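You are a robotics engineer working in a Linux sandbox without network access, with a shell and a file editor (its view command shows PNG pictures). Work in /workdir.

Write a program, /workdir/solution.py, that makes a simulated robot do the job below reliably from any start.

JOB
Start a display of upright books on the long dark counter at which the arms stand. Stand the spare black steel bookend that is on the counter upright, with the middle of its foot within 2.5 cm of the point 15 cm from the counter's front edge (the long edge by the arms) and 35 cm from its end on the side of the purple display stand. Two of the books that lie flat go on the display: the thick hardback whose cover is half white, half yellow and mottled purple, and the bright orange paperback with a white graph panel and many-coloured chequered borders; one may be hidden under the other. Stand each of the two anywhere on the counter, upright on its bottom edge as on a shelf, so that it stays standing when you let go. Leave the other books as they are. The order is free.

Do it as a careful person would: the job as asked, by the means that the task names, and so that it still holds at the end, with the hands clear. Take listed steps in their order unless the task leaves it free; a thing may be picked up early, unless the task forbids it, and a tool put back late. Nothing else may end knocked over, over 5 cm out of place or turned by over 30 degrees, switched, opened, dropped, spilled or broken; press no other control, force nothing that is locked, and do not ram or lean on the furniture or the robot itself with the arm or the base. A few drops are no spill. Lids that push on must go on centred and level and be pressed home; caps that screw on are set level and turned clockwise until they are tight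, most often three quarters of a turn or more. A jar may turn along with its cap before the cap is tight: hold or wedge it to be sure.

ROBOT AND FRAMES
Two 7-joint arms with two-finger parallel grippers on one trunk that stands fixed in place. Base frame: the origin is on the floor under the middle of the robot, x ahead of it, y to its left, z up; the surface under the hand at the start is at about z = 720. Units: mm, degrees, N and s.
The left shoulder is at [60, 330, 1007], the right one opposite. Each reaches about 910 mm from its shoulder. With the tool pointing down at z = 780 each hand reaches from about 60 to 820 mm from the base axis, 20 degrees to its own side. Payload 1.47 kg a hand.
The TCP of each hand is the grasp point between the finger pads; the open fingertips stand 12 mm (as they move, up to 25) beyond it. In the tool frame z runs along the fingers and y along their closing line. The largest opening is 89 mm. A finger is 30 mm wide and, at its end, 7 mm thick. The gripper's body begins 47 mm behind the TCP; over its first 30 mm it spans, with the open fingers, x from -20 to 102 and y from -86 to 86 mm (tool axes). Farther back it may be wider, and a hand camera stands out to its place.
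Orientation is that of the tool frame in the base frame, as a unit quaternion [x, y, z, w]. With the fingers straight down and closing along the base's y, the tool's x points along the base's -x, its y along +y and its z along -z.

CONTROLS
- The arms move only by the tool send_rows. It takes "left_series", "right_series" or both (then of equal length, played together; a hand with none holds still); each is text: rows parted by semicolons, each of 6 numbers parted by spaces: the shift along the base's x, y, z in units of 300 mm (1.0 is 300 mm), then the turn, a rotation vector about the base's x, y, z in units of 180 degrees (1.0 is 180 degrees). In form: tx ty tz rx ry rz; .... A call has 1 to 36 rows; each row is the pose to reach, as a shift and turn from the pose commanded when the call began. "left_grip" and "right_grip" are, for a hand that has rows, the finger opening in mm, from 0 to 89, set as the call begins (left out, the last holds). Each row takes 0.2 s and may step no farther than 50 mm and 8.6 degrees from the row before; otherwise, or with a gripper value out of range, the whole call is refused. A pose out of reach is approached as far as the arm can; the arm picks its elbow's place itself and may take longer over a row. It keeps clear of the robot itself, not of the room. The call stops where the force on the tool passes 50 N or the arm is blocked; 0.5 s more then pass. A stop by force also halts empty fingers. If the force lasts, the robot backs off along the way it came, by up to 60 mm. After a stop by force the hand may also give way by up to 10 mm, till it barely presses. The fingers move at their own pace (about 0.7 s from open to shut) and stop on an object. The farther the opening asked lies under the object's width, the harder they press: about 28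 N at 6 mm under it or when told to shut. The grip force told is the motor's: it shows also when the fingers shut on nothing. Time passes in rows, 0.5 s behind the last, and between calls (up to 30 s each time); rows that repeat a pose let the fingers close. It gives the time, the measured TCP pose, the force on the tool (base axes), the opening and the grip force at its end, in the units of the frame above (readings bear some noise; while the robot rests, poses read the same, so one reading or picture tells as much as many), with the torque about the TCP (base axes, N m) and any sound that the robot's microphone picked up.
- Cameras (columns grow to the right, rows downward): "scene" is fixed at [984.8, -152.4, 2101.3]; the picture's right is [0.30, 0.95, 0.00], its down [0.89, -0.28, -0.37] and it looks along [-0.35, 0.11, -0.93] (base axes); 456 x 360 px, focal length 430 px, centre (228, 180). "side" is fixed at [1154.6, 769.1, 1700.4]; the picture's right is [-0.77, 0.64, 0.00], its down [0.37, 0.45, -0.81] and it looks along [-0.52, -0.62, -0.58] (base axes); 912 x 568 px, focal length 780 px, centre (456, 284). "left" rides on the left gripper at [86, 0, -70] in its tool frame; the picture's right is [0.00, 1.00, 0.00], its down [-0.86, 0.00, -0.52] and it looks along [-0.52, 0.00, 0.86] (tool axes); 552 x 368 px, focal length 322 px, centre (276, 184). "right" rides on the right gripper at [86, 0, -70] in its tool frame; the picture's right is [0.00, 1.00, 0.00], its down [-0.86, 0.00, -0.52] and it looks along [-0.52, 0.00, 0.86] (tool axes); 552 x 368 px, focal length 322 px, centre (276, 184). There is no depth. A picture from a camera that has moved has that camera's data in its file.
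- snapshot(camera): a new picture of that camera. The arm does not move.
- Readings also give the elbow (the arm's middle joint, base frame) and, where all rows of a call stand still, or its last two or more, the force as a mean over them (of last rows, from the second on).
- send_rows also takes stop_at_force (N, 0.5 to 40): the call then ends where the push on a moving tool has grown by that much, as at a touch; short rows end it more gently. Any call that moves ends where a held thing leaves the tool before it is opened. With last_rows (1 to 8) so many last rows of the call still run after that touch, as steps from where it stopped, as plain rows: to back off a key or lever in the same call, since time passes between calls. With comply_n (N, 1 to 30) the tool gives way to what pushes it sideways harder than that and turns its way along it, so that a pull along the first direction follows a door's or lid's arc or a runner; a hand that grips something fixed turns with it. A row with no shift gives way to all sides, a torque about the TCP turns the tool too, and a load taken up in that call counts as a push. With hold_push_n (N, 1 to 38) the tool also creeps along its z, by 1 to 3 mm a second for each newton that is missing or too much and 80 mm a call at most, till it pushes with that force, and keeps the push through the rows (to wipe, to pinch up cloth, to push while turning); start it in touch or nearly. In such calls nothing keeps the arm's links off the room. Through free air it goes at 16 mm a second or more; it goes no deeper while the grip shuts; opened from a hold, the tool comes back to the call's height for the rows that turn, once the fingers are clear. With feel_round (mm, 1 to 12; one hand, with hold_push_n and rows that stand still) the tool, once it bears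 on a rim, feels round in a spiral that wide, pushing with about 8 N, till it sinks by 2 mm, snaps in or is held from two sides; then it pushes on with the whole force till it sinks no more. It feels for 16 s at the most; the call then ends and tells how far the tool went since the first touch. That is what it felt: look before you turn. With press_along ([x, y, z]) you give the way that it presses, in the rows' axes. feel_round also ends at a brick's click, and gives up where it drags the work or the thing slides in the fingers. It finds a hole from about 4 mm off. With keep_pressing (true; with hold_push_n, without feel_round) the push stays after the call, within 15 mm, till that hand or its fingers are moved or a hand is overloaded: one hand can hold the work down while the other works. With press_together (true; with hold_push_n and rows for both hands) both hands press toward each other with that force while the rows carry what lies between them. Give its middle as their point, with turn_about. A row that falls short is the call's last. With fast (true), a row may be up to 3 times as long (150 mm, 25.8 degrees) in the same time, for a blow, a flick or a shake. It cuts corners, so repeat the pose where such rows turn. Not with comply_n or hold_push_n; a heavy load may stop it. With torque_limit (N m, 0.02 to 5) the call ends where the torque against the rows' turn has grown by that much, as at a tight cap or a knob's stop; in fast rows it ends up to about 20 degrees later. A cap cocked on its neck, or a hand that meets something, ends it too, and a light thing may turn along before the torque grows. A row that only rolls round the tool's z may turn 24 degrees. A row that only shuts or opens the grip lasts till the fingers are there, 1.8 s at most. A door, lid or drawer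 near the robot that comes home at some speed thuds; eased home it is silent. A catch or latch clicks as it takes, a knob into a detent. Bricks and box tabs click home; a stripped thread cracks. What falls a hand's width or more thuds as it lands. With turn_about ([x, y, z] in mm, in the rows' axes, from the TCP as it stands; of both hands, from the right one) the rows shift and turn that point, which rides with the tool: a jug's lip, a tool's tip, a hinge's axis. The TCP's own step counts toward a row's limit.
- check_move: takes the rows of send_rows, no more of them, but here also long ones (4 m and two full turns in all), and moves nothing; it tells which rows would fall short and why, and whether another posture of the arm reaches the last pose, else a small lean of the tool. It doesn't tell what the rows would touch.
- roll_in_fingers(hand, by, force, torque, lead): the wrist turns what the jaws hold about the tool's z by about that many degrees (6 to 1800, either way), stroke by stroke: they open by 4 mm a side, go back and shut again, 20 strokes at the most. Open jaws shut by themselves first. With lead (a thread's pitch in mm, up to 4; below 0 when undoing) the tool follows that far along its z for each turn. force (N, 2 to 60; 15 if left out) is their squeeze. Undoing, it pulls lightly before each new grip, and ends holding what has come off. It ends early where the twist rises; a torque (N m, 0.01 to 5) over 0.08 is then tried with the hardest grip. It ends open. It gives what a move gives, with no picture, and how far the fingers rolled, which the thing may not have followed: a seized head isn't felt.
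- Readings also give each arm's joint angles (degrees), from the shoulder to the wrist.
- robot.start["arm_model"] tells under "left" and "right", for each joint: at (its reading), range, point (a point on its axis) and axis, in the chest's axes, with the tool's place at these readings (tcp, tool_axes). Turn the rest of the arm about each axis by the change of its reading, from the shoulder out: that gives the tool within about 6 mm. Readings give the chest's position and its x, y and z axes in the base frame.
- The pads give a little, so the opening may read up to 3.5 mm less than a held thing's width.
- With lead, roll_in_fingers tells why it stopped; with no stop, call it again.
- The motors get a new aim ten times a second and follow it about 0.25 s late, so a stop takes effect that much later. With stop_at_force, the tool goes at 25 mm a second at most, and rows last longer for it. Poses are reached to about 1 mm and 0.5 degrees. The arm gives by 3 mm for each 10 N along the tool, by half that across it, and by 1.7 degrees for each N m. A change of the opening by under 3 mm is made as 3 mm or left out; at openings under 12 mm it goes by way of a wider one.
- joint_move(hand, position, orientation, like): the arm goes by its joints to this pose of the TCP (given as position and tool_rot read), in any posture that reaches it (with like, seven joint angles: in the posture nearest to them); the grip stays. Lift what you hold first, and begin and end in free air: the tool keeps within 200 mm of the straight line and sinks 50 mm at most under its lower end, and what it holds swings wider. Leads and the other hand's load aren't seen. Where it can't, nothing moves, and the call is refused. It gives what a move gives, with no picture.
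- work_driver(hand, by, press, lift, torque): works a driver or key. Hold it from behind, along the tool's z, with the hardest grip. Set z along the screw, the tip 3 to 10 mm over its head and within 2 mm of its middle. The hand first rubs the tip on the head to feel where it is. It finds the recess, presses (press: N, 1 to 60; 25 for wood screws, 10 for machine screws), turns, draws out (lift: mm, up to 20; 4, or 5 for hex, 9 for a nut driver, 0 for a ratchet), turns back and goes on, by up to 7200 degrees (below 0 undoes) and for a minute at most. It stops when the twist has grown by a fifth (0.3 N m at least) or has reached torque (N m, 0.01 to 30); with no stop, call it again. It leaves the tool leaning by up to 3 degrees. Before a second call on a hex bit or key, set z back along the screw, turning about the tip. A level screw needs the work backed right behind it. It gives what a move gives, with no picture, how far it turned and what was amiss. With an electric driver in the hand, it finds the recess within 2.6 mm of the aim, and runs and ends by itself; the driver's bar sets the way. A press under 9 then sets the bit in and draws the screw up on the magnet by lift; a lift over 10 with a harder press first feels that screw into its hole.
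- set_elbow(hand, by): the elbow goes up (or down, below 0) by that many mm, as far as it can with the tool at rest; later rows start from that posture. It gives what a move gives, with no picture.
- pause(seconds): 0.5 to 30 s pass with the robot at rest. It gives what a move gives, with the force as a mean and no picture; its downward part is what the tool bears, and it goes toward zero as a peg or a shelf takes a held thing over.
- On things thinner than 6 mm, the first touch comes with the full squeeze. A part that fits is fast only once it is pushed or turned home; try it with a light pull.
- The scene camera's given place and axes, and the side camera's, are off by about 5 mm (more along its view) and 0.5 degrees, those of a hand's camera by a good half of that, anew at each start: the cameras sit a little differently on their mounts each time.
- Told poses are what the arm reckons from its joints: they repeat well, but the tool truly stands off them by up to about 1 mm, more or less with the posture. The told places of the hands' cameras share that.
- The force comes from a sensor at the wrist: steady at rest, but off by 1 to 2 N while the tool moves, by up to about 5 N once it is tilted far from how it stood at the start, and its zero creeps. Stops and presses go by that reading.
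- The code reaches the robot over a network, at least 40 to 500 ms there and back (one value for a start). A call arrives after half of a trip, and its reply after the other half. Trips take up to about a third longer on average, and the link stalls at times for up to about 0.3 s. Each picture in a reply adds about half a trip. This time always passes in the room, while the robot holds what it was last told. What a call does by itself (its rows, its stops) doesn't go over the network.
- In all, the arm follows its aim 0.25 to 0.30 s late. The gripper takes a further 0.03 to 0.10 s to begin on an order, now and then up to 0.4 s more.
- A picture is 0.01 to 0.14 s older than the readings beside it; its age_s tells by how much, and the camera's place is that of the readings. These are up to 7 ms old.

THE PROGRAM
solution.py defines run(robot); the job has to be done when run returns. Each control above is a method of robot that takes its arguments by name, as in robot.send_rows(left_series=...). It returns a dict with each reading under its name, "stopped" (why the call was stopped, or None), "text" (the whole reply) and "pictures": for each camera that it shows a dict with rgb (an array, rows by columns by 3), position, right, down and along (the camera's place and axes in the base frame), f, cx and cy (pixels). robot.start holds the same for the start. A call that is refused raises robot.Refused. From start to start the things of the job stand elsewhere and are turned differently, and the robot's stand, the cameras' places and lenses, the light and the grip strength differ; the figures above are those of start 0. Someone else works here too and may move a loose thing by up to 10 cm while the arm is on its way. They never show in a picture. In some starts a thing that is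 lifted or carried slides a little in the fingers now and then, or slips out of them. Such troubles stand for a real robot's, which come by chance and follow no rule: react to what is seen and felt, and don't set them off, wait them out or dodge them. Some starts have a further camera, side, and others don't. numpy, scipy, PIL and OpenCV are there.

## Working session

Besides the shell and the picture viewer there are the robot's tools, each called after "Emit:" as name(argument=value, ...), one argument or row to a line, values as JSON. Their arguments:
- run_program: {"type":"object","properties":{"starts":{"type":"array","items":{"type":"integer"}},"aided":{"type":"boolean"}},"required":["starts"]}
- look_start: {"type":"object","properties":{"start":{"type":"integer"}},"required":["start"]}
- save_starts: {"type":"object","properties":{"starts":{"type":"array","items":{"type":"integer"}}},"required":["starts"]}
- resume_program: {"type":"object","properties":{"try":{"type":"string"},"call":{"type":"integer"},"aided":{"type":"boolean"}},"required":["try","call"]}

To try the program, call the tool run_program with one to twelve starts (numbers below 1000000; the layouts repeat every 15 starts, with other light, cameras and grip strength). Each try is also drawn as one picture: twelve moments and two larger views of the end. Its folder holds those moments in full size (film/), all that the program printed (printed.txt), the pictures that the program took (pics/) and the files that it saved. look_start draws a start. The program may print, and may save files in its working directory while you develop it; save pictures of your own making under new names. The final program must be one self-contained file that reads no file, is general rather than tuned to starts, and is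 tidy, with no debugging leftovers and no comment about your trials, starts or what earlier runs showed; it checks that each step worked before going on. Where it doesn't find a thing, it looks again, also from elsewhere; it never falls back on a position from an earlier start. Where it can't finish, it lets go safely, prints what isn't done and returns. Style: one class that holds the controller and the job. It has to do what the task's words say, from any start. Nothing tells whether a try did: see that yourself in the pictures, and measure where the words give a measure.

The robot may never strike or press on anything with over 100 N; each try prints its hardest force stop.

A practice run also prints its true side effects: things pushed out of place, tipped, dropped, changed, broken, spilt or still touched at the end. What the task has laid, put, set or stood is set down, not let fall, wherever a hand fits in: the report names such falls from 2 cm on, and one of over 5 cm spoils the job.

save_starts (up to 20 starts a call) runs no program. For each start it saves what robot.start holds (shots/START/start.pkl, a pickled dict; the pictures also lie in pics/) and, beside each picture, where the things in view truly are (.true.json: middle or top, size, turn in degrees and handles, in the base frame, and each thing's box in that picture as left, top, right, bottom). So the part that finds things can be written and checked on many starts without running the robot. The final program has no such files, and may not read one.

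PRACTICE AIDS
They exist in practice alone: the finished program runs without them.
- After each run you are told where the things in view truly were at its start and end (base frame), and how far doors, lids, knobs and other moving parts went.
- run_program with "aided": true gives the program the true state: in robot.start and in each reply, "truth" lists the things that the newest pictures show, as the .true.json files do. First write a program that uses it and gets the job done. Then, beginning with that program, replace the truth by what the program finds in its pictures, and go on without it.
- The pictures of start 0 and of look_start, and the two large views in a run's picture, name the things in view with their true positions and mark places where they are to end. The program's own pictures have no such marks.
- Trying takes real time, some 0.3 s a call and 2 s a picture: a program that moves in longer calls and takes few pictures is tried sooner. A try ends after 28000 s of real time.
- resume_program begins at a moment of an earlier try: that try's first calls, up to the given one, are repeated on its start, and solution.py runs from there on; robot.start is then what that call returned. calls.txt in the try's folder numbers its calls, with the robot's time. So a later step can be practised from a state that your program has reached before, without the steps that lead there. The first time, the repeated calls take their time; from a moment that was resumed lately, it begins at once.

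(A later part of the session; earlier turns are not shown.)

```bash
cd /workdir && md5sum solution.py main.py main_v2.py && wc -l solution.py && cat solution.py | head -400
```

```text
f8af4419c4c24208e1b33d1d05eeeb8e  solution.py
f8af4419c4c24208e1b33d1d05eeeb8e  main.py
f8af4419c4c24208e1b33d1d05eeeb8e  main_v2.py
760 solution.py
"""Start a book display: put the bookend on its spot and stand two books up beside it.

Lengths are in mm, angles in degrees, forces in N, all in the robot's base frame.
"""
import cv2
import numpy as np
from scipy.ndimage import gaussian_filter1d
from scipy.optimize import minimize
from scipy.spatial.transform import Rotation

X, Y, Z = np.eye(3)

# The robot. Orientations are matrices whose columns are the tool's axes.
SIDE = {"left": 1, "right": -1}
OTHER = {"left": "right", "right": "left"}
LEFT_SHOULDER = np.array([60.0, 330.0])
EASY_REACH = 600                    # from the shoulder, with the fingers pointing down
OPEN = 89
DOWN = np.array([-X, Y, -Z]).T      # fingers down, closing along y
LEVEL = np.array([Y, Z, X]).T       # fingers ahead, one above the other
CAMERA_AT = np.array([86.0, 0.0, -70.0])
CAMERA_AXES = np.array([[0, 1, 0], [-0.857, 0, -0.516], [-0.516, 0, 0.857]]).T
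WRIST_DOWN = [55, -5, -25, 95, 0, 90, -140]     # postures, alike for both arms
WRIST_LEVEL = [26, -6, 0, 150, -148, 59, 75]
FINGERTIP = np.array([15.0, 0.0, 25.0])         # the shut fingers' corner on the camera's side
TOUCH_LEAN, TOUCH_DROP = 40, 29.0   # so leant, the shut fingers end this far below the TCP
TOUCH_REACH = 790                   # and go this far ahead with ease

# The counter. The purple display stand is at its left end.
COUNTER_Z = 720.0
CLEAR_Z = COUNTER_Z + 300           # a hand passes over all that stands on the counter
FROM_FRONT, FROM_END = 150, 350     # the bookend's spot
EDGING = 5                          # the strip that stands out beyond the counter's end
BOOK_PLACES = (150, 280)            # along the counter from that spot

# Places to look from: the camera, the point that it looks at, the hand's heading.
CORNER_LOOKS = [((280, 480, 1180), (280, 480), 70), ((330, 400, 1250), (330, 480), 40),
                ((250, 600, 1200), (300, 560), 90)]
FRONT_LOOKS = [((340, 200, 1250), (340, 200), 10), ((520, 300, 1170), (380, 180), 150),
               ((230, 230, 1200), (400, 330), 30)]
BACK_LOOKS = [((420, -160, 1220), (720, -160), -10), ((450, -330, 1200), (750, -100), -10),
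              ((420, -50, 1220), (720, 150), -10), ((400, -380, 1220), (680, -400), -20)]

# The bookend: an upright plate with an arch, on a foot that is wide on one side
# of the plate and a narrow tongue on the other. Outlines are rows of a point
# (across the plate, and up it or toward the tongue) and the outward normal there.
PLATE_HEIGHT = 195
PLATE_TO_MIDDLE = 8                 # the foot's middle lies this far toward the tongue
ARC = [(np.cos(a), np.sin(a)) for a in np.radians(range(30, 151, 30))]
PLATE_OUTLINE = np.array(
    [(62 * s, h, s, 0) for s in (-1, 1) for h in range(12, 180, 18)]
    + [(u, PLATE_HEIGHT, 0, 1) for u in range(-45, 46, 15)]
    + [(26 * s, h, -s, 0) for s in (-1, 1) for h in range(12, 90, 18)]
    + [(26 * c, 87 + 26 * s, -c, -s) for c, s in ARC]
    + [(u, 1, 0, -1) for u in (-52, -36, 36, 52)], float)
FOOT_OUTLINE = np.array(
    [(26 * s, n, s, 0) for s in (-1, 1) for n in range(6, 60, 6)]
    + [(26 * c, 53 + 26 * s, c, s) for c, s in ARC]
    + [(62 * s, -n, s, 0) for s in (-1, 1) for n in range(6, 54, 6)]
    + [(u, -61, 0, -1) for u in range(-48, 49, 6)], float)

# The books: width, height, thickness, and the back cover as coloured rectangles
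# (left, right, top, bottom from its middle). A book's pose is the middle of that
# cover and a frame: x toward the spine, y out of the cover, z toward the bottom edge.
WHITE, CHEQUERED = (165, 172, 170), (140, 132, 92)
SIZE = {"hardback": (148, 212, 38), "paperback": (160, 216, 29)}
COVER = {
    "hardback": [(-74, 4, -106, 106, WHITE), (4, 74, -106, -27, (180, 143, 45)),
                 (4, 74, -27, 39, (105, 100, 103)), (4, 74, 39, 106, (95, 85, 80)),
                 (-59, -28, 59, 76, (105, 110, 115)), (-20, -11, 63, 77, (80, 82, 86))],
    "paperback": [(-80, 80, -108, 108, (50, 38, 35)), (-76, 72, -108, 108, (170, 122, 15)),
                  (-80, 80, -108, -102, CHEQUERED), (-80, 80, 101, 108, CHEQUERED),
                  (-38, 57, -93, -82, (75, 70, 62)), (-59, 54, -13, 57, WHITE),
                  (18, 64, 69, 93, (145, 150, 153))],
}
GRIP_DEPTH = 38                     # of the TCP inside a book's top edge
PINCH_HEIGHT = 16                   # where fingertips press on a book that lies on the counter
PINCH_LEAN = {"left": 12, "right": 28}      # the left wrist stays above a standing book
CARRY_GAP = 12                      # between a carried thing and the counter


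class BookDisplay:
    """Controller, sight and job. A step that cannot be done raises RuntimeError."""

    def __init__(self, robot):
        self.robot = robot
        self.readings = dict(robot.start)
        self.fixed_cameras = [c for c in ("scene", "side") if c in robot.start["pictures"]]
        self.counter = None         # its axes: x away from the front edge, y to the left
        self.goal = None
        self.done = set()

    # ---------------------------------------------------------------- the job

    def run(self):
        try:
            self.do_job()
        except (RuntimeError, self.robot.Refused) as trouble:
            print("Stopped:", trouble)
            for hand in SIDE:
                self.let_go(hand)
        undone = [thing for thing in ("bookend", *SIZE) if thing not in self.done]
        print("Not done: " + ", ".join(undone) if undone else "The display stands.")

    def do_job(self):
        for hand in SIDE:
            self.park(hand)
        self.find_counter()
        # The bookend goes first, as it may stand where the arm must be for the books.
        bookend = self.place_bookend(self.find_bookend())
        self.park("left")
        first, second = (self.goal - distance * self.counter[:, 1] for distance in BOOK_PLACES)
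        book = self.stand_book(list(SIZE), first)
        self.stand_book([other for other in SIZE if other != book], second)
        # What was stood earlier is looked at once more, as it has to hold at the end.
        self.check_book(book, first)
        self.park("right")
        self.done.discard("bookend")
        self.place_bookend(self.inspect_bookend(*bookend[:2]) or self.find_bookend())
        self.park("left")

    def find_counter(self):
        """Measure the counter's front left corner, and from it the bookend's spot."""
        for front_look, corner_look in zip(FRONT_LOOKS, CORNER_LOOKS):
            front, point, outward = self.find_edge(
                self.survey(*front_look), COUNTER_Z * Z, -X, np.arange(-480, -120, 1.5),
                np.arange(-500, 500, 6), np.arange(-10, 10.1, 0.25))
            end, corner, leftward = self.find_edge(
                [self.look_at("left", *corner_look)], point, np.cross(outward, Z),
                np.arange(250, 900, 1.5), np.arange(-240, -10, 3), [0])
            if min(front, end) > 0.06:
                self.counter = np.array([-outward, leftward, Z]).T
                self.goal = corner + self.counter @ [FROM_FRONT, -FROM_END - EDGING, 0]
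                return
        raise RuntimeError("the counter's corner was not found")

    def survey(self, camera, target, heading):
        """A picture from each hand, the right one's mirroring the left one's."""
        return [self.look_at(hand, np.multiply(camera, [1, side, 1]),
                             np.multiply(target, [1, side]), heading * side)
                for hand, side in SIDE.items()]

    # ---------------------------------------------------------------- the bookend

    def find_bookend(self):
        places = self.goal + self.grid(np.arange(-120, 230, 8),
                                       np.arange(-850, 320, 8)) @ self.counter.T
        for look in FRONT_LOOKS:
            for hand in SIDE:
                self.park(hand)
            views = [self.snapshot(name) for name in self.fixed_cameras] + self.survey(*look)
            guesses = [self.fit_plate([view], places) for view in views]
            for score, place, angle in sorted(guesses, key=lambda guess: -guess[0]):
                bookend = self.inspect_bookend(place, angle) if score > 0.4 else None
                if bookend:
                    return bookend
        raise RuntimeError("the bookend was not found standing")

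    def inspect_bookend(self, place, angle):
        """Look at the plate from both sides. Gives its place, its angle and the
        middle of its foot, or None if it does not stand near the given place."""
        around = np.arange(-128, 129, 8)
        for _ in range(3):
            hand, grip = self.plate_grip(place, angle)
            self.park(OTHER[hand])
            views = []
            for aside in (90, -90):
                self.travel(hand, self.at_height(place + aside * grip[:, 1], CLEAR_Z), grip)
                views.append(self.snapshot(hand))
            places = place + self.grid(around, around)
            score, seen, seen_angle = self.fit_plate(views, places)
            if score < 0.6:
                score, seen, seen_angle = self.fit_plate(views[1:], places)
                if score < 0.5:
                    return None
            elif np.linalg.norm(seen - place) < 40 and np.cos(np.radians(2 * (seen_angle - angle))) > 0.8:
                return seen, seen_angle, self.foot_middle(views, seen, seen_angle)
            place, angle = seen, seen_angle
        return None

    def place_bookend(self, bookend):
        """Move the bookend until it is seen standing on its spot."""
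        for _ in range(8):
            place, angle, middle = bookend
            if np.linalg.norm(middle - self.goal) < 10:
                self.done.add("bookend")
                return bookend
            hand, grip = self.plate_grip(place, angle)
            self.park(OTHER[hand])
            if self.grip_plate(hand, place, grip):
                # The right hand only brings it to where the left one reaches it.
                target = self.goal if hand == "left" else self.goal * [1, 0, 1] - 30 * X
                square = self.counter @ self.turned(Z, 180) @ DOWN
                place = target - square @ grip.T @ (middle - place)
                angle = np.degrees(np.arctan2(square[1, 0], square[0, 0]))
                self.carry_bookend(hand, place, square)
            self.fingers(hand, 50)
            self.rise(hand)
            bookend = self.inspect_bookend(place, angle) or self.find_bookend()
        raise RuntimeError("the bookend could not be brought onto its spot")

    def plate_grip(self, place, angle):
        """The hand for a plate that stands so, and its orientation astride the plate."""
        hand = "left" if np.linalg.norm(place[:2] - LEFT_SHOULDER) < EASY_REACH else "right"
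        heading = SIDE[hand] * ((SIDE[hand] * angle - 60) % 180 + 60)
        return hand, self.turned(Z, heading) @ DOWN

    def grip_plate(self, hand, place, grip):
        top = place + PLATE_HEIGHT * Z
        self.travel(hand, self.at_height(place, CLEAR_Z), grip)
        self.move(hand, top + 35 * Z, grip, step=25)
        if not self.is_at(hand, top + 35 * Z) or self.feel(hand, top - 30 * Z, 5):
            return False
        self.fingers(hand, 0)
        return self.holds_plate(hand)

    def carry_bookend(self, hand, place, orientation):
        position = self.pose(hand)[0] + CARRY_GAP * Z
        self.move(hand, position, step=5)
        above = self.at_height(place, position[2])
        self.move(hand, above, step=20)
        self.travel(hand, above, orientation, rise=False, swing=5)
        if self.holds_plate(hand, slack=20):
            self.set_down(hand, 5)

    def holds_plate(self, hand, slack=5):
        return 0.7 < self.readings[hand + "_finger_gap"] < 2 + slack

    # ---------------------------------------------------------------- the books

    def stand_book(self, books, spot):
        """Stand the topmost of these books on the spot, and tell which it was."""
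        for _ in range(6):
            book, centre, frame = self.find_book(books)
            _, height, thickness = SIZE[book]
            if frame[0, 2] < 0.7:
                raise RuntimeError(f"the {book}'s top edge is turned away from the arms")
            if centre[2] - frame[2, 2] * height / 2 < COUNTER_Z + thickness + 30:
                upright = self.pinch_up(book, centre, frame)
            else:
                pose = self.measure_book(book, centre, frame)
                if not (pose and self.grip_book(book, *pose)):
                    continue
                upright = self.tip_up(book)
            if upright and self.carry_book(book, spot):
                self.set_down("right", 10)
                for slack in (5, 40):
                    self.fingers("right", thickness + slack)
                self.rise("right", step=12)
                if self.check_book(book, spot):
                    return book
            self.let_go("right")
            books = [book]
        raise RuntimeError("a book could not be stood up")

    def find_book(self, books):
        """The highest of these books whose cover lies open to view, and its pose."""
        for camera, target, heading in BACK_LOOKS:
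            self.fly("right", *self.aim(camera, target, heading))
            for name in ("right", *self.fixed_cameras):
                view = self.snapshot(name)
                found = []
                for book in books:
                    score, centre, frame = max((
                        self.match_cover(view, book, self.goal + self.counter @ [250, -270, height],
                                         LEVEL, 550, range(0, 360, 10)) for height in (100, 35)),
                        key=lambda match: match[0])
                    pose = self.inspect_book(book, centre, frame) if score > 0.65 else None
                    if pose:
                        found.append((book, *pose[:2]))
                if found:
                    return max(found, key=lambda item: item[1][2])
        raise RuntimeError("not found lying flat: " + " or ".join(books))

    def inspect_book(self, book, centre, frame):
        """Look at a flat book from near by. Gives its pose and the camera's place, or None."""
        self.travel("right", *self.aim(centre + [-180, 0, 290], centre, -15))
        view = self.snapshot("right")
        _, centre, frame = self.match_cover(view, book, centre, frame, 130, range(-40, 41, 10))
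        score, centre, frame = self.fit_cover(view, book, centre, frame, (0, 1, 2, 4))
        return (centre, frame, view["position"]) if score > 0.78 else None

    def measure_book(self, book, centre, frame):
        """Touch the cover for its height, then look again. Gives the pose, or None."""
        lean = self.turned(Z, -15) @ self.turned(Y, -TOUCH_LEAN) @ DOWN
        touch = centre + TOUCH_DROP * Z - max(centre[0] - TOUCH_REACH, 0) * X
        self.travel("right", touch + 110 * Z, lean, rise=False, grip=0)
        self.move("right", touch + 40 * Z, step=25)
        touched = self.feel("right", touch - 30 * Z, 4, step=3)
        position = self.pose("right")[0]
        self.move("right", position + 110 * Z, step=30)
        seen = self.inspect_book(book, centre, frame)
        if not touched or not seen or np.linalg.norm(seen[0] - centre) > 25:
            return None
        centre, frame, camera = seen
        sight = centre - camera
        return camera + sight * (position[2] - TOUCH_DROP - camera[2]) / sight[2], frame

    def grip_book(self, book, centre, frame):
        """Take a flat book by its top edge and lift it a little. Tells whether that worked."""
        _, height, thickness = SIZE[book]
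        inward = frame[:, 2]
        edge = centre - inward * height / 2 - Z * thickness / 2
        ahead = edge - 70 * inward
        self.fly("right", self.at_height(ahead, CLEAR_Z + 60), frame, WRIST_LEVEL)
        before = self.watch_book(book, centre, frame)
        self.move("right", ahead + 50 * Z, frame, grip=thickness + 20)
        # The lower finger keeps close under the book, clear of those that lie lower.
        if not self.feel("right", ahead + 5 * Z, 5):
            empty = self.force("right")[2]
            self.reach_in(edge + 5 * Z, inward)
            change = abs(np.nan_to_num(self.watch_book(book, centre, frame) - before)).max(-1)
            moved = (change > 0.5).mean() > 0.2
            if not moved and self.take_edge(book, edge, inward):
                self.move("right", self.pose("right")[0] + 15 * Z, step=4)
                if self.holds(book) and self.force("right")[2] < empty - 3:
                    return True
                self.feel("right", self.pose("right")[0] - 15 * Z, 10)
                self.fingers("right", thickness + 12)
        self.move("right", self.pose("right")[0] - 100 * inward, step=12)
        self.rise("right", CLEAR_Z + 60)
        return False

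    def reach_in(self, edge, inward):
        """Slide the open fingers over the edge, as deep as the book below lets them."""
        if self.feel("right", edge + GRIP_DEPTH * inward, 4, step=3):
            self.move("right", self.pose("right")[0] - 4 * inward)  # they lengthen as they shut

    def take_edge(self, book, edge, inward):
        """Shut the fingers on the edge. If they are not deep enough on the book,
        draw it out by what is missing and take it anew."""
        for _ in range(3):
            position = self.at_height(self.pose("right")[0], edge[2])
            missing = GRIP_DEPTH - (position - edge) @ inward
            if missing > GRIP_DEPTH + 16:
                return False
            self.move("right", position, step=2, grip=0)
            self.fingers("right", 0)
            if not self.holds(book):
                break
            if missing < 4:
                return True
            position = self.pose("right")[0]
            self.move("right", position - (missing + 6) * inward + Z, step=5)
            edge = edge + inward * ((self.pose("right")[0] - position) @ inward)
            self.fingers("right", SIZE[book][2] + 10)
            self.reach_in(edge, inward)
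        self.fingers("right", SIZE[book][2] + 12)
        return False

    def watch_book(self, book, centre, frame):
        """The scene camera's sight of a flat book's lower half, which the hand does not hide."""
        points = 1.2 * self.cover_model(book, 4)[1]
        return self.sample(self.snapshot("scene"), "tones", centre + points[len(points) // 2:] @ frame.T)

    def tip_up(self, book):
        """Draw the held book off its pile, rest its bottom edge on the counter and
        tip it upright about that edge. Tells whether it is still held."""
        _, height, thickness = SIZE[book]
        start = self.pose("right")
        inward = self.counter[:, 0]
        front = start[0] + inward * ((self.goal - start[0]) @ inward + 30)
        clear = front + 35 * inward, self.pitched(0, -12)
        bottom = self.pitched(21) @ [0, -thickness / 2, height - GRIP_DEPTH]
        low = self.at_height(front, COUNTER_Z + 6 - bottom[2]), self.pitched(21)
        laden = self.force("right")[2]
        if not self.bring(book, self.line(start, clear, step=22) + self.line(clear, low, swing=6)):
            return False
        way = []
        for pitch in (45, 65, 90):
            if self.force("right")[2] < laden + 3:
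                self.set_down("right", 4)
            position, axes = self.pose("right")
            underside = position - axes[:, 1] * thickness / 2
            pivot = underside + axes[:, 2] * (COUNTER_Z - underside[2]) / axes[2, 2]
            turns = self.line((pivot, axes), (pivot + 2 * Z, self.pitched(pitch)), swing=4)
            arc = [(p + r @ axes.T @ (position - pivot), r) for p, r in turns]
            way += [(position, axes)] + arc
            if not self.bring(book, arc):
                return False
            if not self.holds(book):
                # Held by its very edge, it wedges the fingers instead of rising: lay it back.
                self.follow({"right": way[::-1]})
                return False
        return True

    def pitched(self, pitch, yaw=-20):
        """The level hand turned down so far. The yaw keeps its wrist off the straight posture."""
        return self.counter @ self.turned(Z, yaw) @ self.turned(Y, pitch) @ LEVEL

    def pinch_up(self, book, centre, frame):
        """Stand up a book that has fallen onto the counter: both hands press their
        fingertips on its sides near the top edge, draw it into the open and swing it
        up. Then the right hand takes it from above. Tells whether it holds it."""
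        width, height, thickness = SIZE[book]
        inward = self.counter[:, 0]
        heading = self.turned(Z, np.degrees(np.arctan2(frame[1, 2], frame[0, 2])))
        pinch = self.at_height(centre - frame[:, 2] * (height / 2 - 25), COUNTER_Z + PINCH_HEIGHT)
        pivot = self.at_height(pinch + inward * ((self.goal - pinch) @ inward + 160), COUNTER_Z)
        # The swing is a little too wide, so that the book ends hanging straight.
```

```bash
cd /workdir && ls runs | tail -14 && for d in runs/024_*; do echo "$d $(wc -l < $d/calls.txt) :: $(cat $d/printed.txt | tr '\n' ' ')"; done; ls runs/024_start200; head -30 runs/024_start200/calls.txt | cut -c1-220
```

```text
023_start155
023_start158
024_start200
024_start201
024_start202
024_start203
024_start204
024_start205
024_start206
024_start207
024_start208
024_start209
024_start210
024_start211
runs/024_start200 192 :: The display stands. 
runs/024_start201 161 :: The display stands. 
runs/024_start202 161 :: The display stands. 
runs/024_start203 161 :: The display stands. 
runs/024_start204 169 :: The display stands. 
runs/024_start205 170 :: The display stands. 
runs/024_start206 167 :: The display stands. 
runs/024_start207 160 :: The display stands. 
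runs/024_start208 160 :: The display stands. 
runs/024_start209 180 :: The display stands. 
runs/024_start210 196 :: The display stands. 
runs/024_start211 176 :: The display stands. 
calls.txt
film
film.png
pics
printed.txt
solution.py
1 1.1 s send_rows
2 3.7 s joint_move
3 5.0 s send_rows
4 7.7 s joint_move
5 11.4 s send_rows
6 11.6 s snapshot
7 14.6 s send_rows
8 14.7 s snapshot
9 17.7 s send_rows
10 17.8 s snapshot
11 19.4 s joint_move
12 22.1 s joint_move
13 22.2 s snapshot
14 22.5 s snapshot
15 25.6 s send_rows
16 25.8 s snapshot
17 29.6 s send_rows
18 29.8 s snapshot
19 33.7 s joint_move
20 37.4 s send_rows
21 40.5 s send_rows
22 40.6 s snapshot
23 42.4 s send_rows
24 42.6 s snapshot
25 44.1 s send_rows
26 45.4 s send_rows
27 49.0 s send_rows
28 51.0 s send_rows
29 52.4 s send_rows
30 53.9 s send_rows
```

```bash
cd /workdir && sed -n 400,760p solution.py
```

```text
        # The swing is a little too wide, so that the book ends hanging straight.
        arc = [(pivot + self.counter @ self.turned(Y, angle) @ [18 - height, 0, PINCH_HEIGHT], self.counter)
               for angle in range(8, 91, 3)]
        above, low, lifted = [(self.at_height(pinch, z), heading) for z in (CLEAR_Z, pinch[2], arc[0][0][2])]
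        seated = arc[-1][0] - 15 * Z, self.counter
        path = (self.line(low, lifted, step=6) + self.line(lifted, arc[0], step=12, swing=2)
                + arc + self.line(arc[-1], seated, step=3))
        gaps = np.linspace(width + 60, width - 24, 12)
        for hand in SIDE:
            self.travel(hand, *self.pinching(hand, *above, gaps[0]))
            self.fingers(hand, 0)
        descent = [(*pose, gaps[0]) for pose in self.line(above, low, step=10)]
        swing = ([(*low, gap) for gap in gaps] + [(*pose, gaps[-1]) for pose in path]
                 + [(*seated, gap) for gap in gaps[::-1]])
        swung = self.move_both(descent, stop_at_force=6) and self.move_both(swing)
        for hand in SIDE:
            self.rise(hand)
        self.park("left")
        return swung and self.grip_standing(book, pivot + inward * thickness / 2)

    def pinching(self, hand, middle, axes, gap):
        """A hand's pose when the shut fingertips of both stand that gap apart about the middle."""
        orientation = axes @ self.turned(Z, 90 * SIDE[hand]) @ self.turned(Y, PINCH_LEAN[hand]) @ DOWN
        return middle + axes[:, 1] * SIDE[hand] * gap / 2 - orientation @ FINGERTIP, orientation

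    def move_both(self, steps, **options):
        """Take both hands through these pinching poses. Tells whether they got to the last."""
        paths = {hand: [self.pinching(hand, *step) for step in steps] for hand in SIDE}
        stopped = self.follow(paths, **options)
        return not stopped and all(self.is_at(hand, path[-1][0]) for hand, path in paths.items())

    def grip_standing(self, book, place):
        top = place + SIZE[book][1] * Z
        self.travel("right", top + 50 * Z, self.pitched(90, 0))
        if not self.feel("right", top - GRIP_DEPTH * Z, 3):
            self.fingers("right", 0)
        return self.holds(book)

    def carry_book(self, book, spot):
        """Bring the upright book over the spot, just above the counter, and take it
        anew whenever it rests on the counter. Tells whether it is still held."""
        _, height, thickness = SIZE[book]
        grip_z = COUNTER_Z + height - GRIP_DEPTH
        end = self.at_height(spot, grip_z + CARRY_GAP), self.pitched(90, -90)
        for number, (position, orientation) in enumerate(self.line(self.pose("right"), end, 80, 20)):
            if number == 0 or self.force("right")[2] > -4:
                self.set_down("right", 6)
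                self.fingers("right", thickness + 6)
                self.move("right", self.at_height(self.pose("right")[0], grip_z), step=8)
                self.fingers("right", 0)
                self.move("right", self.pose("right")[0] + CARRY_GAP * Z, step=5)
            goal = self.at_height(position, end[0][2]), orientation
            if not self.bring(book, self.line(self.pose("right"), goal, step=18, swing=4)):
                return False
        return True

    def bring(self, book, path):
        """Follow a path with a book in the right hand. Tells whether it is still held."""
        stopped = self.follow({"right": path})
        held = self.holds(book, slack=25)   # a book that sags wedges the fingers apart
        if held and stopped:
            raise RuntimeError(f"the {book} could not be carried on")
        return held

    def holds(self, book, slack=5):
        return -5 < self.readings["right_finger_gap"] - SIZE[book][2] < slack

    def check_book(self, book, spot):
        """Whether the back cover is seen upright over the spot, the right way up."""
        self.done.discard(book)
        _, height, thickness = SIZE[book]
        frame = self.counter @ self.turned(Z, 180) @ DOWN
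        centre = spot + Z * height / 2 + frame[:, 1] * thickness / 2
        for offset in ((0, -150, 300), (90, -190, 300), (-50, -110, 320)):
            view = self.look_at("right", centre + self.counter @ offset, centre, -180)
            seen = self.match_cover(view, book, centre, frame, 100, [0])[1]
            score = self.fit_cover(view, book, self.at_height(seen, centre[2]), frame, (0, 1, 5))[0]
            if score > 0.7:
                self.done.add(book)
                return True
        return False

    # ---------------------------------------------------------------- moving

    def call(self, control, **arguments):
        reply = getattr(self.robot, control)(**arguments)
        self.readings.update(reply)
        return reply

    def pose(self, hand):
        return (np.array(self.readings[hand + "_position"], float),
                Rotation.from_quat(self.readings[hand + "_tool_rot"]).as_matrix())

    def is_at(self, hand, position):
        return np.linalg.norm(self.pose(hand)[0] - position) < 6

    def force(self, hand):
        return np.array(self.readings[hand + "_contact_force"], float)

    def follow(self, paths, **options):
        """Play a list of poses for each hand named. Tells why it stopped, if it did."""
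        origins = {hand: self.pose(hand) for hand in paths}
        for first in range(0, max(map(len, paths.values())), 36):
            for hand, path in paths.items():
                (start, held), part = origins[hand], path[first:first + 36]
                rows = [np.r_[(position - start) / 300, self.turn_of(orientation @ held.T) / 180]
                        for position, orientation in part]
                options[hand + "_series"] = ";".join(" ".join(map("{:.5f}".format, row)) for row in rows)
                origins[hand] = part[-1]
            stopped = self.call("send_rows", **options)["stopped"]
            if stopped:
                return stopped
        return None

    def line(self, start, end, step=40, swing=7):
        """The poses that lead straight from one pose to another, so many mm and degrees apart."""
        shift, turn = end[0] - start[0], self.turn_of(end[1] @ start[1].T)
        count = int(max(np.linalg.norm(shift) / step, np.linalg.norm(turn) / swing)) + 1
        return [(start[0] + share * shift, self.turned(turn, share) @ start[1])
                for share in np.arange(1, count + 1) / count]

    def move(self, hand, position, orientation=None, step=40, swing=7, grip=None, **options):
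        """Go straight to a pose. Tells why it stopped, if it did."""
        start = self.pose(hand)
        end = position, start[1] if orientation is None else orientation
        if grip is not None:
            options[hand + "_grip"] = grip
        return self.follow({hand: self.line(start, end, step, swing)}, **options)

    def feel(self, hand, position, force, step=5):
        """Move slowly until something is touched. Tells whether something was."""
        return bool(self.move(hand, position, step=step, stop_at_force=force))

    def fingers(self, hand, opening):
        self.follow({hand: [self.pose(hand)] * 4}, **{hand + "_grip": opening})

    def rise(self, hand, height=CLEAR_Z, step=25):
        position = self.pose(hand)[0]
        if position[2] < height - 5:
            self.move(hand, self.at_height(position, height), step=step)

    def travel(self, hand, position, orientation, rise=True, **options):
        """Move a hand that points down through free air, its wrist turning the way it has room to."""
        if rise:
            self.rise(hand)
            options["grip"] = OPEN
        start, held = self.pose(hand)
        side = SIDE[hand]
        before, after = [side * ((side * np.degrees(np.arctan2(-r[0, 1], r[1, 1])) + 60) % 360 - 60)
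                         for r in (held, orientation)]
        if abs(after - before) > 120:
            self.move(hand, (start + position) / 2, self.turned(Z, (after - before) / 2) @ held, **options)
        self.move(hand, position, orientation, **options)

    def fly(self, hand, position, orientation, posture=WRIST_DOWN):
        """Take an empty hand to a pose by its joints, so that the arm ends in a known posture."""
        self.rise(hand, CLEAR_Z + 60)
        if self.readings[hand + "_finger_gap"] < OPEN - 3:
            self.fingers(hand, OPEN)
        for _ in range(6):
            try:
                self.call("joint_move", hand=hand, position=position.tolist(), like=posture,
                          orientation=Rotation.from_matrix(orientation).as_quat().tolist())
            except self.robot.Refused:
                # No way was found from here; seek one from a little farther aside.
                self.move(hand, self.pose(hand)[0] + [0, 50 * SIDE[hand], 15])
            if self.is_at(hand, position):
                return
        raise RuntimeError(f"the {hand} arm did not get into its posture")

    def park(self, hand):
        position = np.array([330, 480 * SIDE[hand], CLEAR_Z + 130])
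        if not self.is_at(hand, position):
            self.fly(hand, position, self.turned(Z, 80 * SIDE[hand]) @ DOWN)

    def set_down(self, hand, force):
        """Lower what the hand holds until the counter bears it."""
        if not self.feel(hand, self.pose(hand)[0] - (CARRY_GAP + 30) * Z, force, step=3):
            raise RuntimeError("the counter was not felt under the load")
        self.move(hand, self.pose(hand)[0] - Z)

    def let_go(self, hand):
        """Lower whatever the hand holds, open it and draw it clear."""
        try:
            position, orientation = self.pose(hand)
            if position[2] < CLEAR_Z - 20:
                if self.readings[hand + "_grasp_force"] > 5 and self.readings[hand + "_finger_gap"] > 0.7:
                    self.feel(hand, self.at_height(position, COUNTER_Z + 70), 6)
                self.fingers(hand, min(self.readings[hand + "_finger_gap"] + 25, OPEN))
                self.feel(hand, self.pose(hand)[0] - 70 * orientation[:, 2], 10)
                self.rise(hand, CLEAR_Z + 60)
        except self.robot.Refused as refusal:
            print(f"The {hand} hand could not be drawn clear:", refusal)

    # ---------------------------------------------------------------- seeing

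    def aim(self, camera, target, heading):
        """The tool's pose that puts its camera there, looking at the target
        (a point on the counter, if no height is given)."""
        along = np.append(target, COUNTER_Z)[:3] - camera
        along /= np.linalg.norm(along)
        down = np.cross(along, self.turned(Z, heading) @ Y)
        down /= np.linalg.norm(down)
        axes = np.array([np.cross(down, along), down, along]).T
        orientation = Rotation.from_matrix(axes @ CAMERA_AXES.T).as_matrix()
        return camera - orientation @ CAMERA_AT, orientation

    def look_at(self, hand, camera, target, heading):
        self.travel(hand, *self.aim(camera, target, heading))
        return self.snapshot(hand)

    def snapshot(self, camera):
        """A new picture with its camera's data. A hand's own fingers are blanked out."""
        picture = self.call("snapshot", camera=camera)["pictures"][camera]
        view = {key: np.asarray(picture[key], "f4") for key in ("position", "f", "cx", "cy")}
        view["axes"] = np.array([picture[key] for key in ("right", "down", "along")], "f4").T
        rgb = cv2.GaussianBlur(np.asarray(picture["rgb"], "f4"), (0, 0), 0.8)
        if camera in SIDE:
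            v, u = np.indices(rgb.shape[:2])
            rgb[(v - view["cy"] > 0.12 * view["f"]) & (abs(u - view["cx"]) > 0.32 * view["f"])] = np.nan
        view["grey"] = np.log(rgb.mean(2) + 8)
        view["tones"] = self.tones(rgb)
        return view

    @staticmethod
    def tones(rgb):
        """Brightness, yellowness and redness, as logarithms so that exposure only shifts them."""
        red, green, blue = np.moveaxis(np.log(rgb + 15), -1, 0)
        return np.stack([2.5 * green, (red + green) / 2 - blue, red - green], -1)

    @staticmethod
    def sample(view, layer, points):
        """A layer's values where the camera sees a table of points; NaN where it does not."""
        seen = (points.astype("f4") - view["position"]) @ view["axes"]
        scale = view["f"] / np.maximum(seen[..., 2], 1)
        return cv2.remap(view[layer], seen[..., 0] * scale + (view["cx"] - 0.5),
                         seen[..., 1] * scale + (view["cy"] - 0.5), cv2.INTER_LINEAR,
                         borderValue=(np.nan,) * 3)

    def find_edge(self, views, origin, outward, offsets, along, angles):
        """The straight edge between the plain dark counter and the brighter floor that
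        faces about outward. Gives its score, a point on it and its outward normal."""
        inside = (offsets < offsets[:, None] - 18) & (offsets > offsets[:, None] - 120)
        edges = []
        for angle in angles:
            normal = self.turned(Z, angle) @ outward
            points = origin + offsets[:, None, None] * normal + np.outer(along, np.cross(Z, normal))
            steps = np.nan_to_num(np.hstack([self.sample(view, "grey", points + 4 * normal)
                                             - self.sample(view, "grey", points - 4 * normal)
                                             for view in views]))
            contrast = gaussian_filter1d(np.clip(steps, 0, 0.4).mean(1), 2)
            clutter = abs(np.clip(steps, -0.4, 0.4).mean(1))
            scores = contrast - (inside * clutter).max(1)
            edges.append((scores.max(), origin + offsets[scores.argmax()] * normal, normal))
        return max(edges, key=lambda edge: edge[0])

    def outline_steps(self, view, outline, places, axes, margin):
        """How much brighter the picture is outside an outline than inside, for each place."""
        outer, inner = [self.sample(view, "grey", places[:, None].astype("f4")
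                                    + ((outline[:, :2] + m * outline[:, 2:]) @ axes).astype("f4"))
                        for m in (margin, -margin)]
        return np.nan_to_num(outer - inner)

    def fit_plate(self, views, places):
        """The dark upright plate that fits the views best: its score, place and angle."""
        angles = np.arange(0, 180, 10)
        for margin, finer in ((9, 2), (5, 0.7), (3.5, 0)):
            scores = np.array([
                np.mean([np.clip(self.outline_steps(view, PLATE_OUTLINE, places,
                                                    np.array([across, Z]), margin) / 0.3, -1, 1)
                         for view in views], (0, 2))
                for across in self.turned(Z, angles) @ X])
            best_angle, best_place = np.unravel_index(scores.argmax(), scores.shape)
            place, angle = places[best_place], angles[best_angle]
            around = np.arange(-5, 6) * finer
            places, angles = place + self.grid(around, around), angle + around
        return scores.max(), place, angle

    def foot_middle(self, views, place, angle):
        """The middle of the bookend's foot, by which side of the plate its tongue shows on."""
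        around = np.arange(-3, 4)
        places = place + self.grid(around, around) + 2 * Z
        axes = self.turned(Z, angle).T[:2]
        ahead, behind = [
            np.mean([np.minimum(abs(self.outline_steps(view, FOOT_OUTLINE, places, side * axes, 2))
                                / 0.12, 1).mean(1).max() for view in views]) for side in (1, -1)]
        return place + axes[1] * PLATE_TO_MIDDLE * np.clip((ahead - behind) / 0.1, -1, 1)

    def cover_model(self, book, cell):
        """The cover's tones in cells of that size, and the cells' places in the book's frame."""
        width, height, _ = SIZE[book]
        cover = np.zeros((height, width, 3), "f4")
        for left, right, top, bottom, colour in COVER[book]:
            cover[top + height // 2:bottom + height // 2, left + width // 2:right + width // 2] = colour
        cover = cv2.resize(cv2.GaussianBlur(cover, (0, 0), cell / 2),
                           (width // cell, height // cell), interpolation=cv2.INTER_AREA)
        across, along = np.meshgrid(*[np.arange(cell / 2, size, cell) - size / 2
                                      for size in (width, height)])
        return self.tones(cover), np.stack([across, 0 * across, along], -1)

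    def match_cover(self, view, book, origin, frame, reach, angles):
        """Search the plane of a pose for the cover. Gives the best score and its pose."""
        model = self.cover_model(book, 4)[0]
        span = np.arange(-reach - 110, reach + 111, 4.0)
        across, along = np.meshgrid(span, span)
        plane = np.stack([across, 0 * across, along], -1)
        grain = 0.05 * (np.indices(plane.shape).sum(0) % 2).astype("f4")  # blank parts match nothing
        matches = []
        for turned in frame @ self.turned(Y, np.array(angles)):
            flat = self.sample(view, "tones", origin + plane @ turned.T)
            flat = np.where(np.isnan(flat), np.nanmean(view["tones"][::8, ::8], (0, 1)), flat) + grain
            _, score, _, (u, v) = cv2.minMaxLoc(cv2.matchTemplate(flat, model, cv2.TM_CCOEFF_NORMED))
            middle = plane[v:v + model.shape[0], u:u + model.shape[1]].mean((0, 1))
            matches.append((score, origin + turned @ middle, turned))
        return max(matches, key=lambda match: match[0])

    def fit_cover(self, view, book, centre, frame, free):
        """Refine a cover's pose. Free lists what may change: 0 to 2 shifts along the
        book's axes, 3 to 5 turns about them. Gives the correlation and the pose."""
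        model, points = [table[2:-2, 2:-2] for table in self.cover_model(book, 2)]

        def pose(values):
            change = np.zeros(6)
            change[list(free)] = values
            return centre + frame @ change[:3], frame @ Rotation.from_rotvec(change[3:] / 100).as_matrix()

        def misfit(values):
            middle, axes = pose(values)
            seen = self.sample(view, "tones", middle + points @ axes.T)
            shown = np.isfinite(seen).all(-1)
            if shown.mean() < 0.3:
                return 0.0
            a, b = [table[shown] - table[shown].mean(0) for table in (seen, model)]
            return -(a * b).sum() / np.sqrt((a * a).sum() * (b * b).sum() + 1e-6) * min(shown.mean() / 0.7, 1)

        simplex = 8 * np.eye(len(free) + 1, len(free), -1)
        best = minimize(misfit, simplex[0], method="Nelder-Mead",
                        options={"initial_simplex": simplex, "xatol": 0.2, "fatol": 1e-4})
        return -best.fun, *pose(best.x)

    # ---------------------------------------------------------------- geometry

    @staticmethod
    def turned(axis, degrees):
        return Rotation.from_rotvec(np.multiply.outer(degrees, axis), degrees=True).as_matrix()

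    @staticmethod
    def turn_of(matrix):
        return Rotation.from_matrix(matrix).as_rotvec(degrees=True)

    @staticmethod
    def at_height(point, z):
        return np.array([point[0], point[1], z], float)

    @staticmethod
    def grid(xs, ys):
        return np.stack(np.meshgrid(xs, ys, [0.0]), -1).reshape(-1, 3)


def run(robot):
    BookDisplay(robot).run()
```

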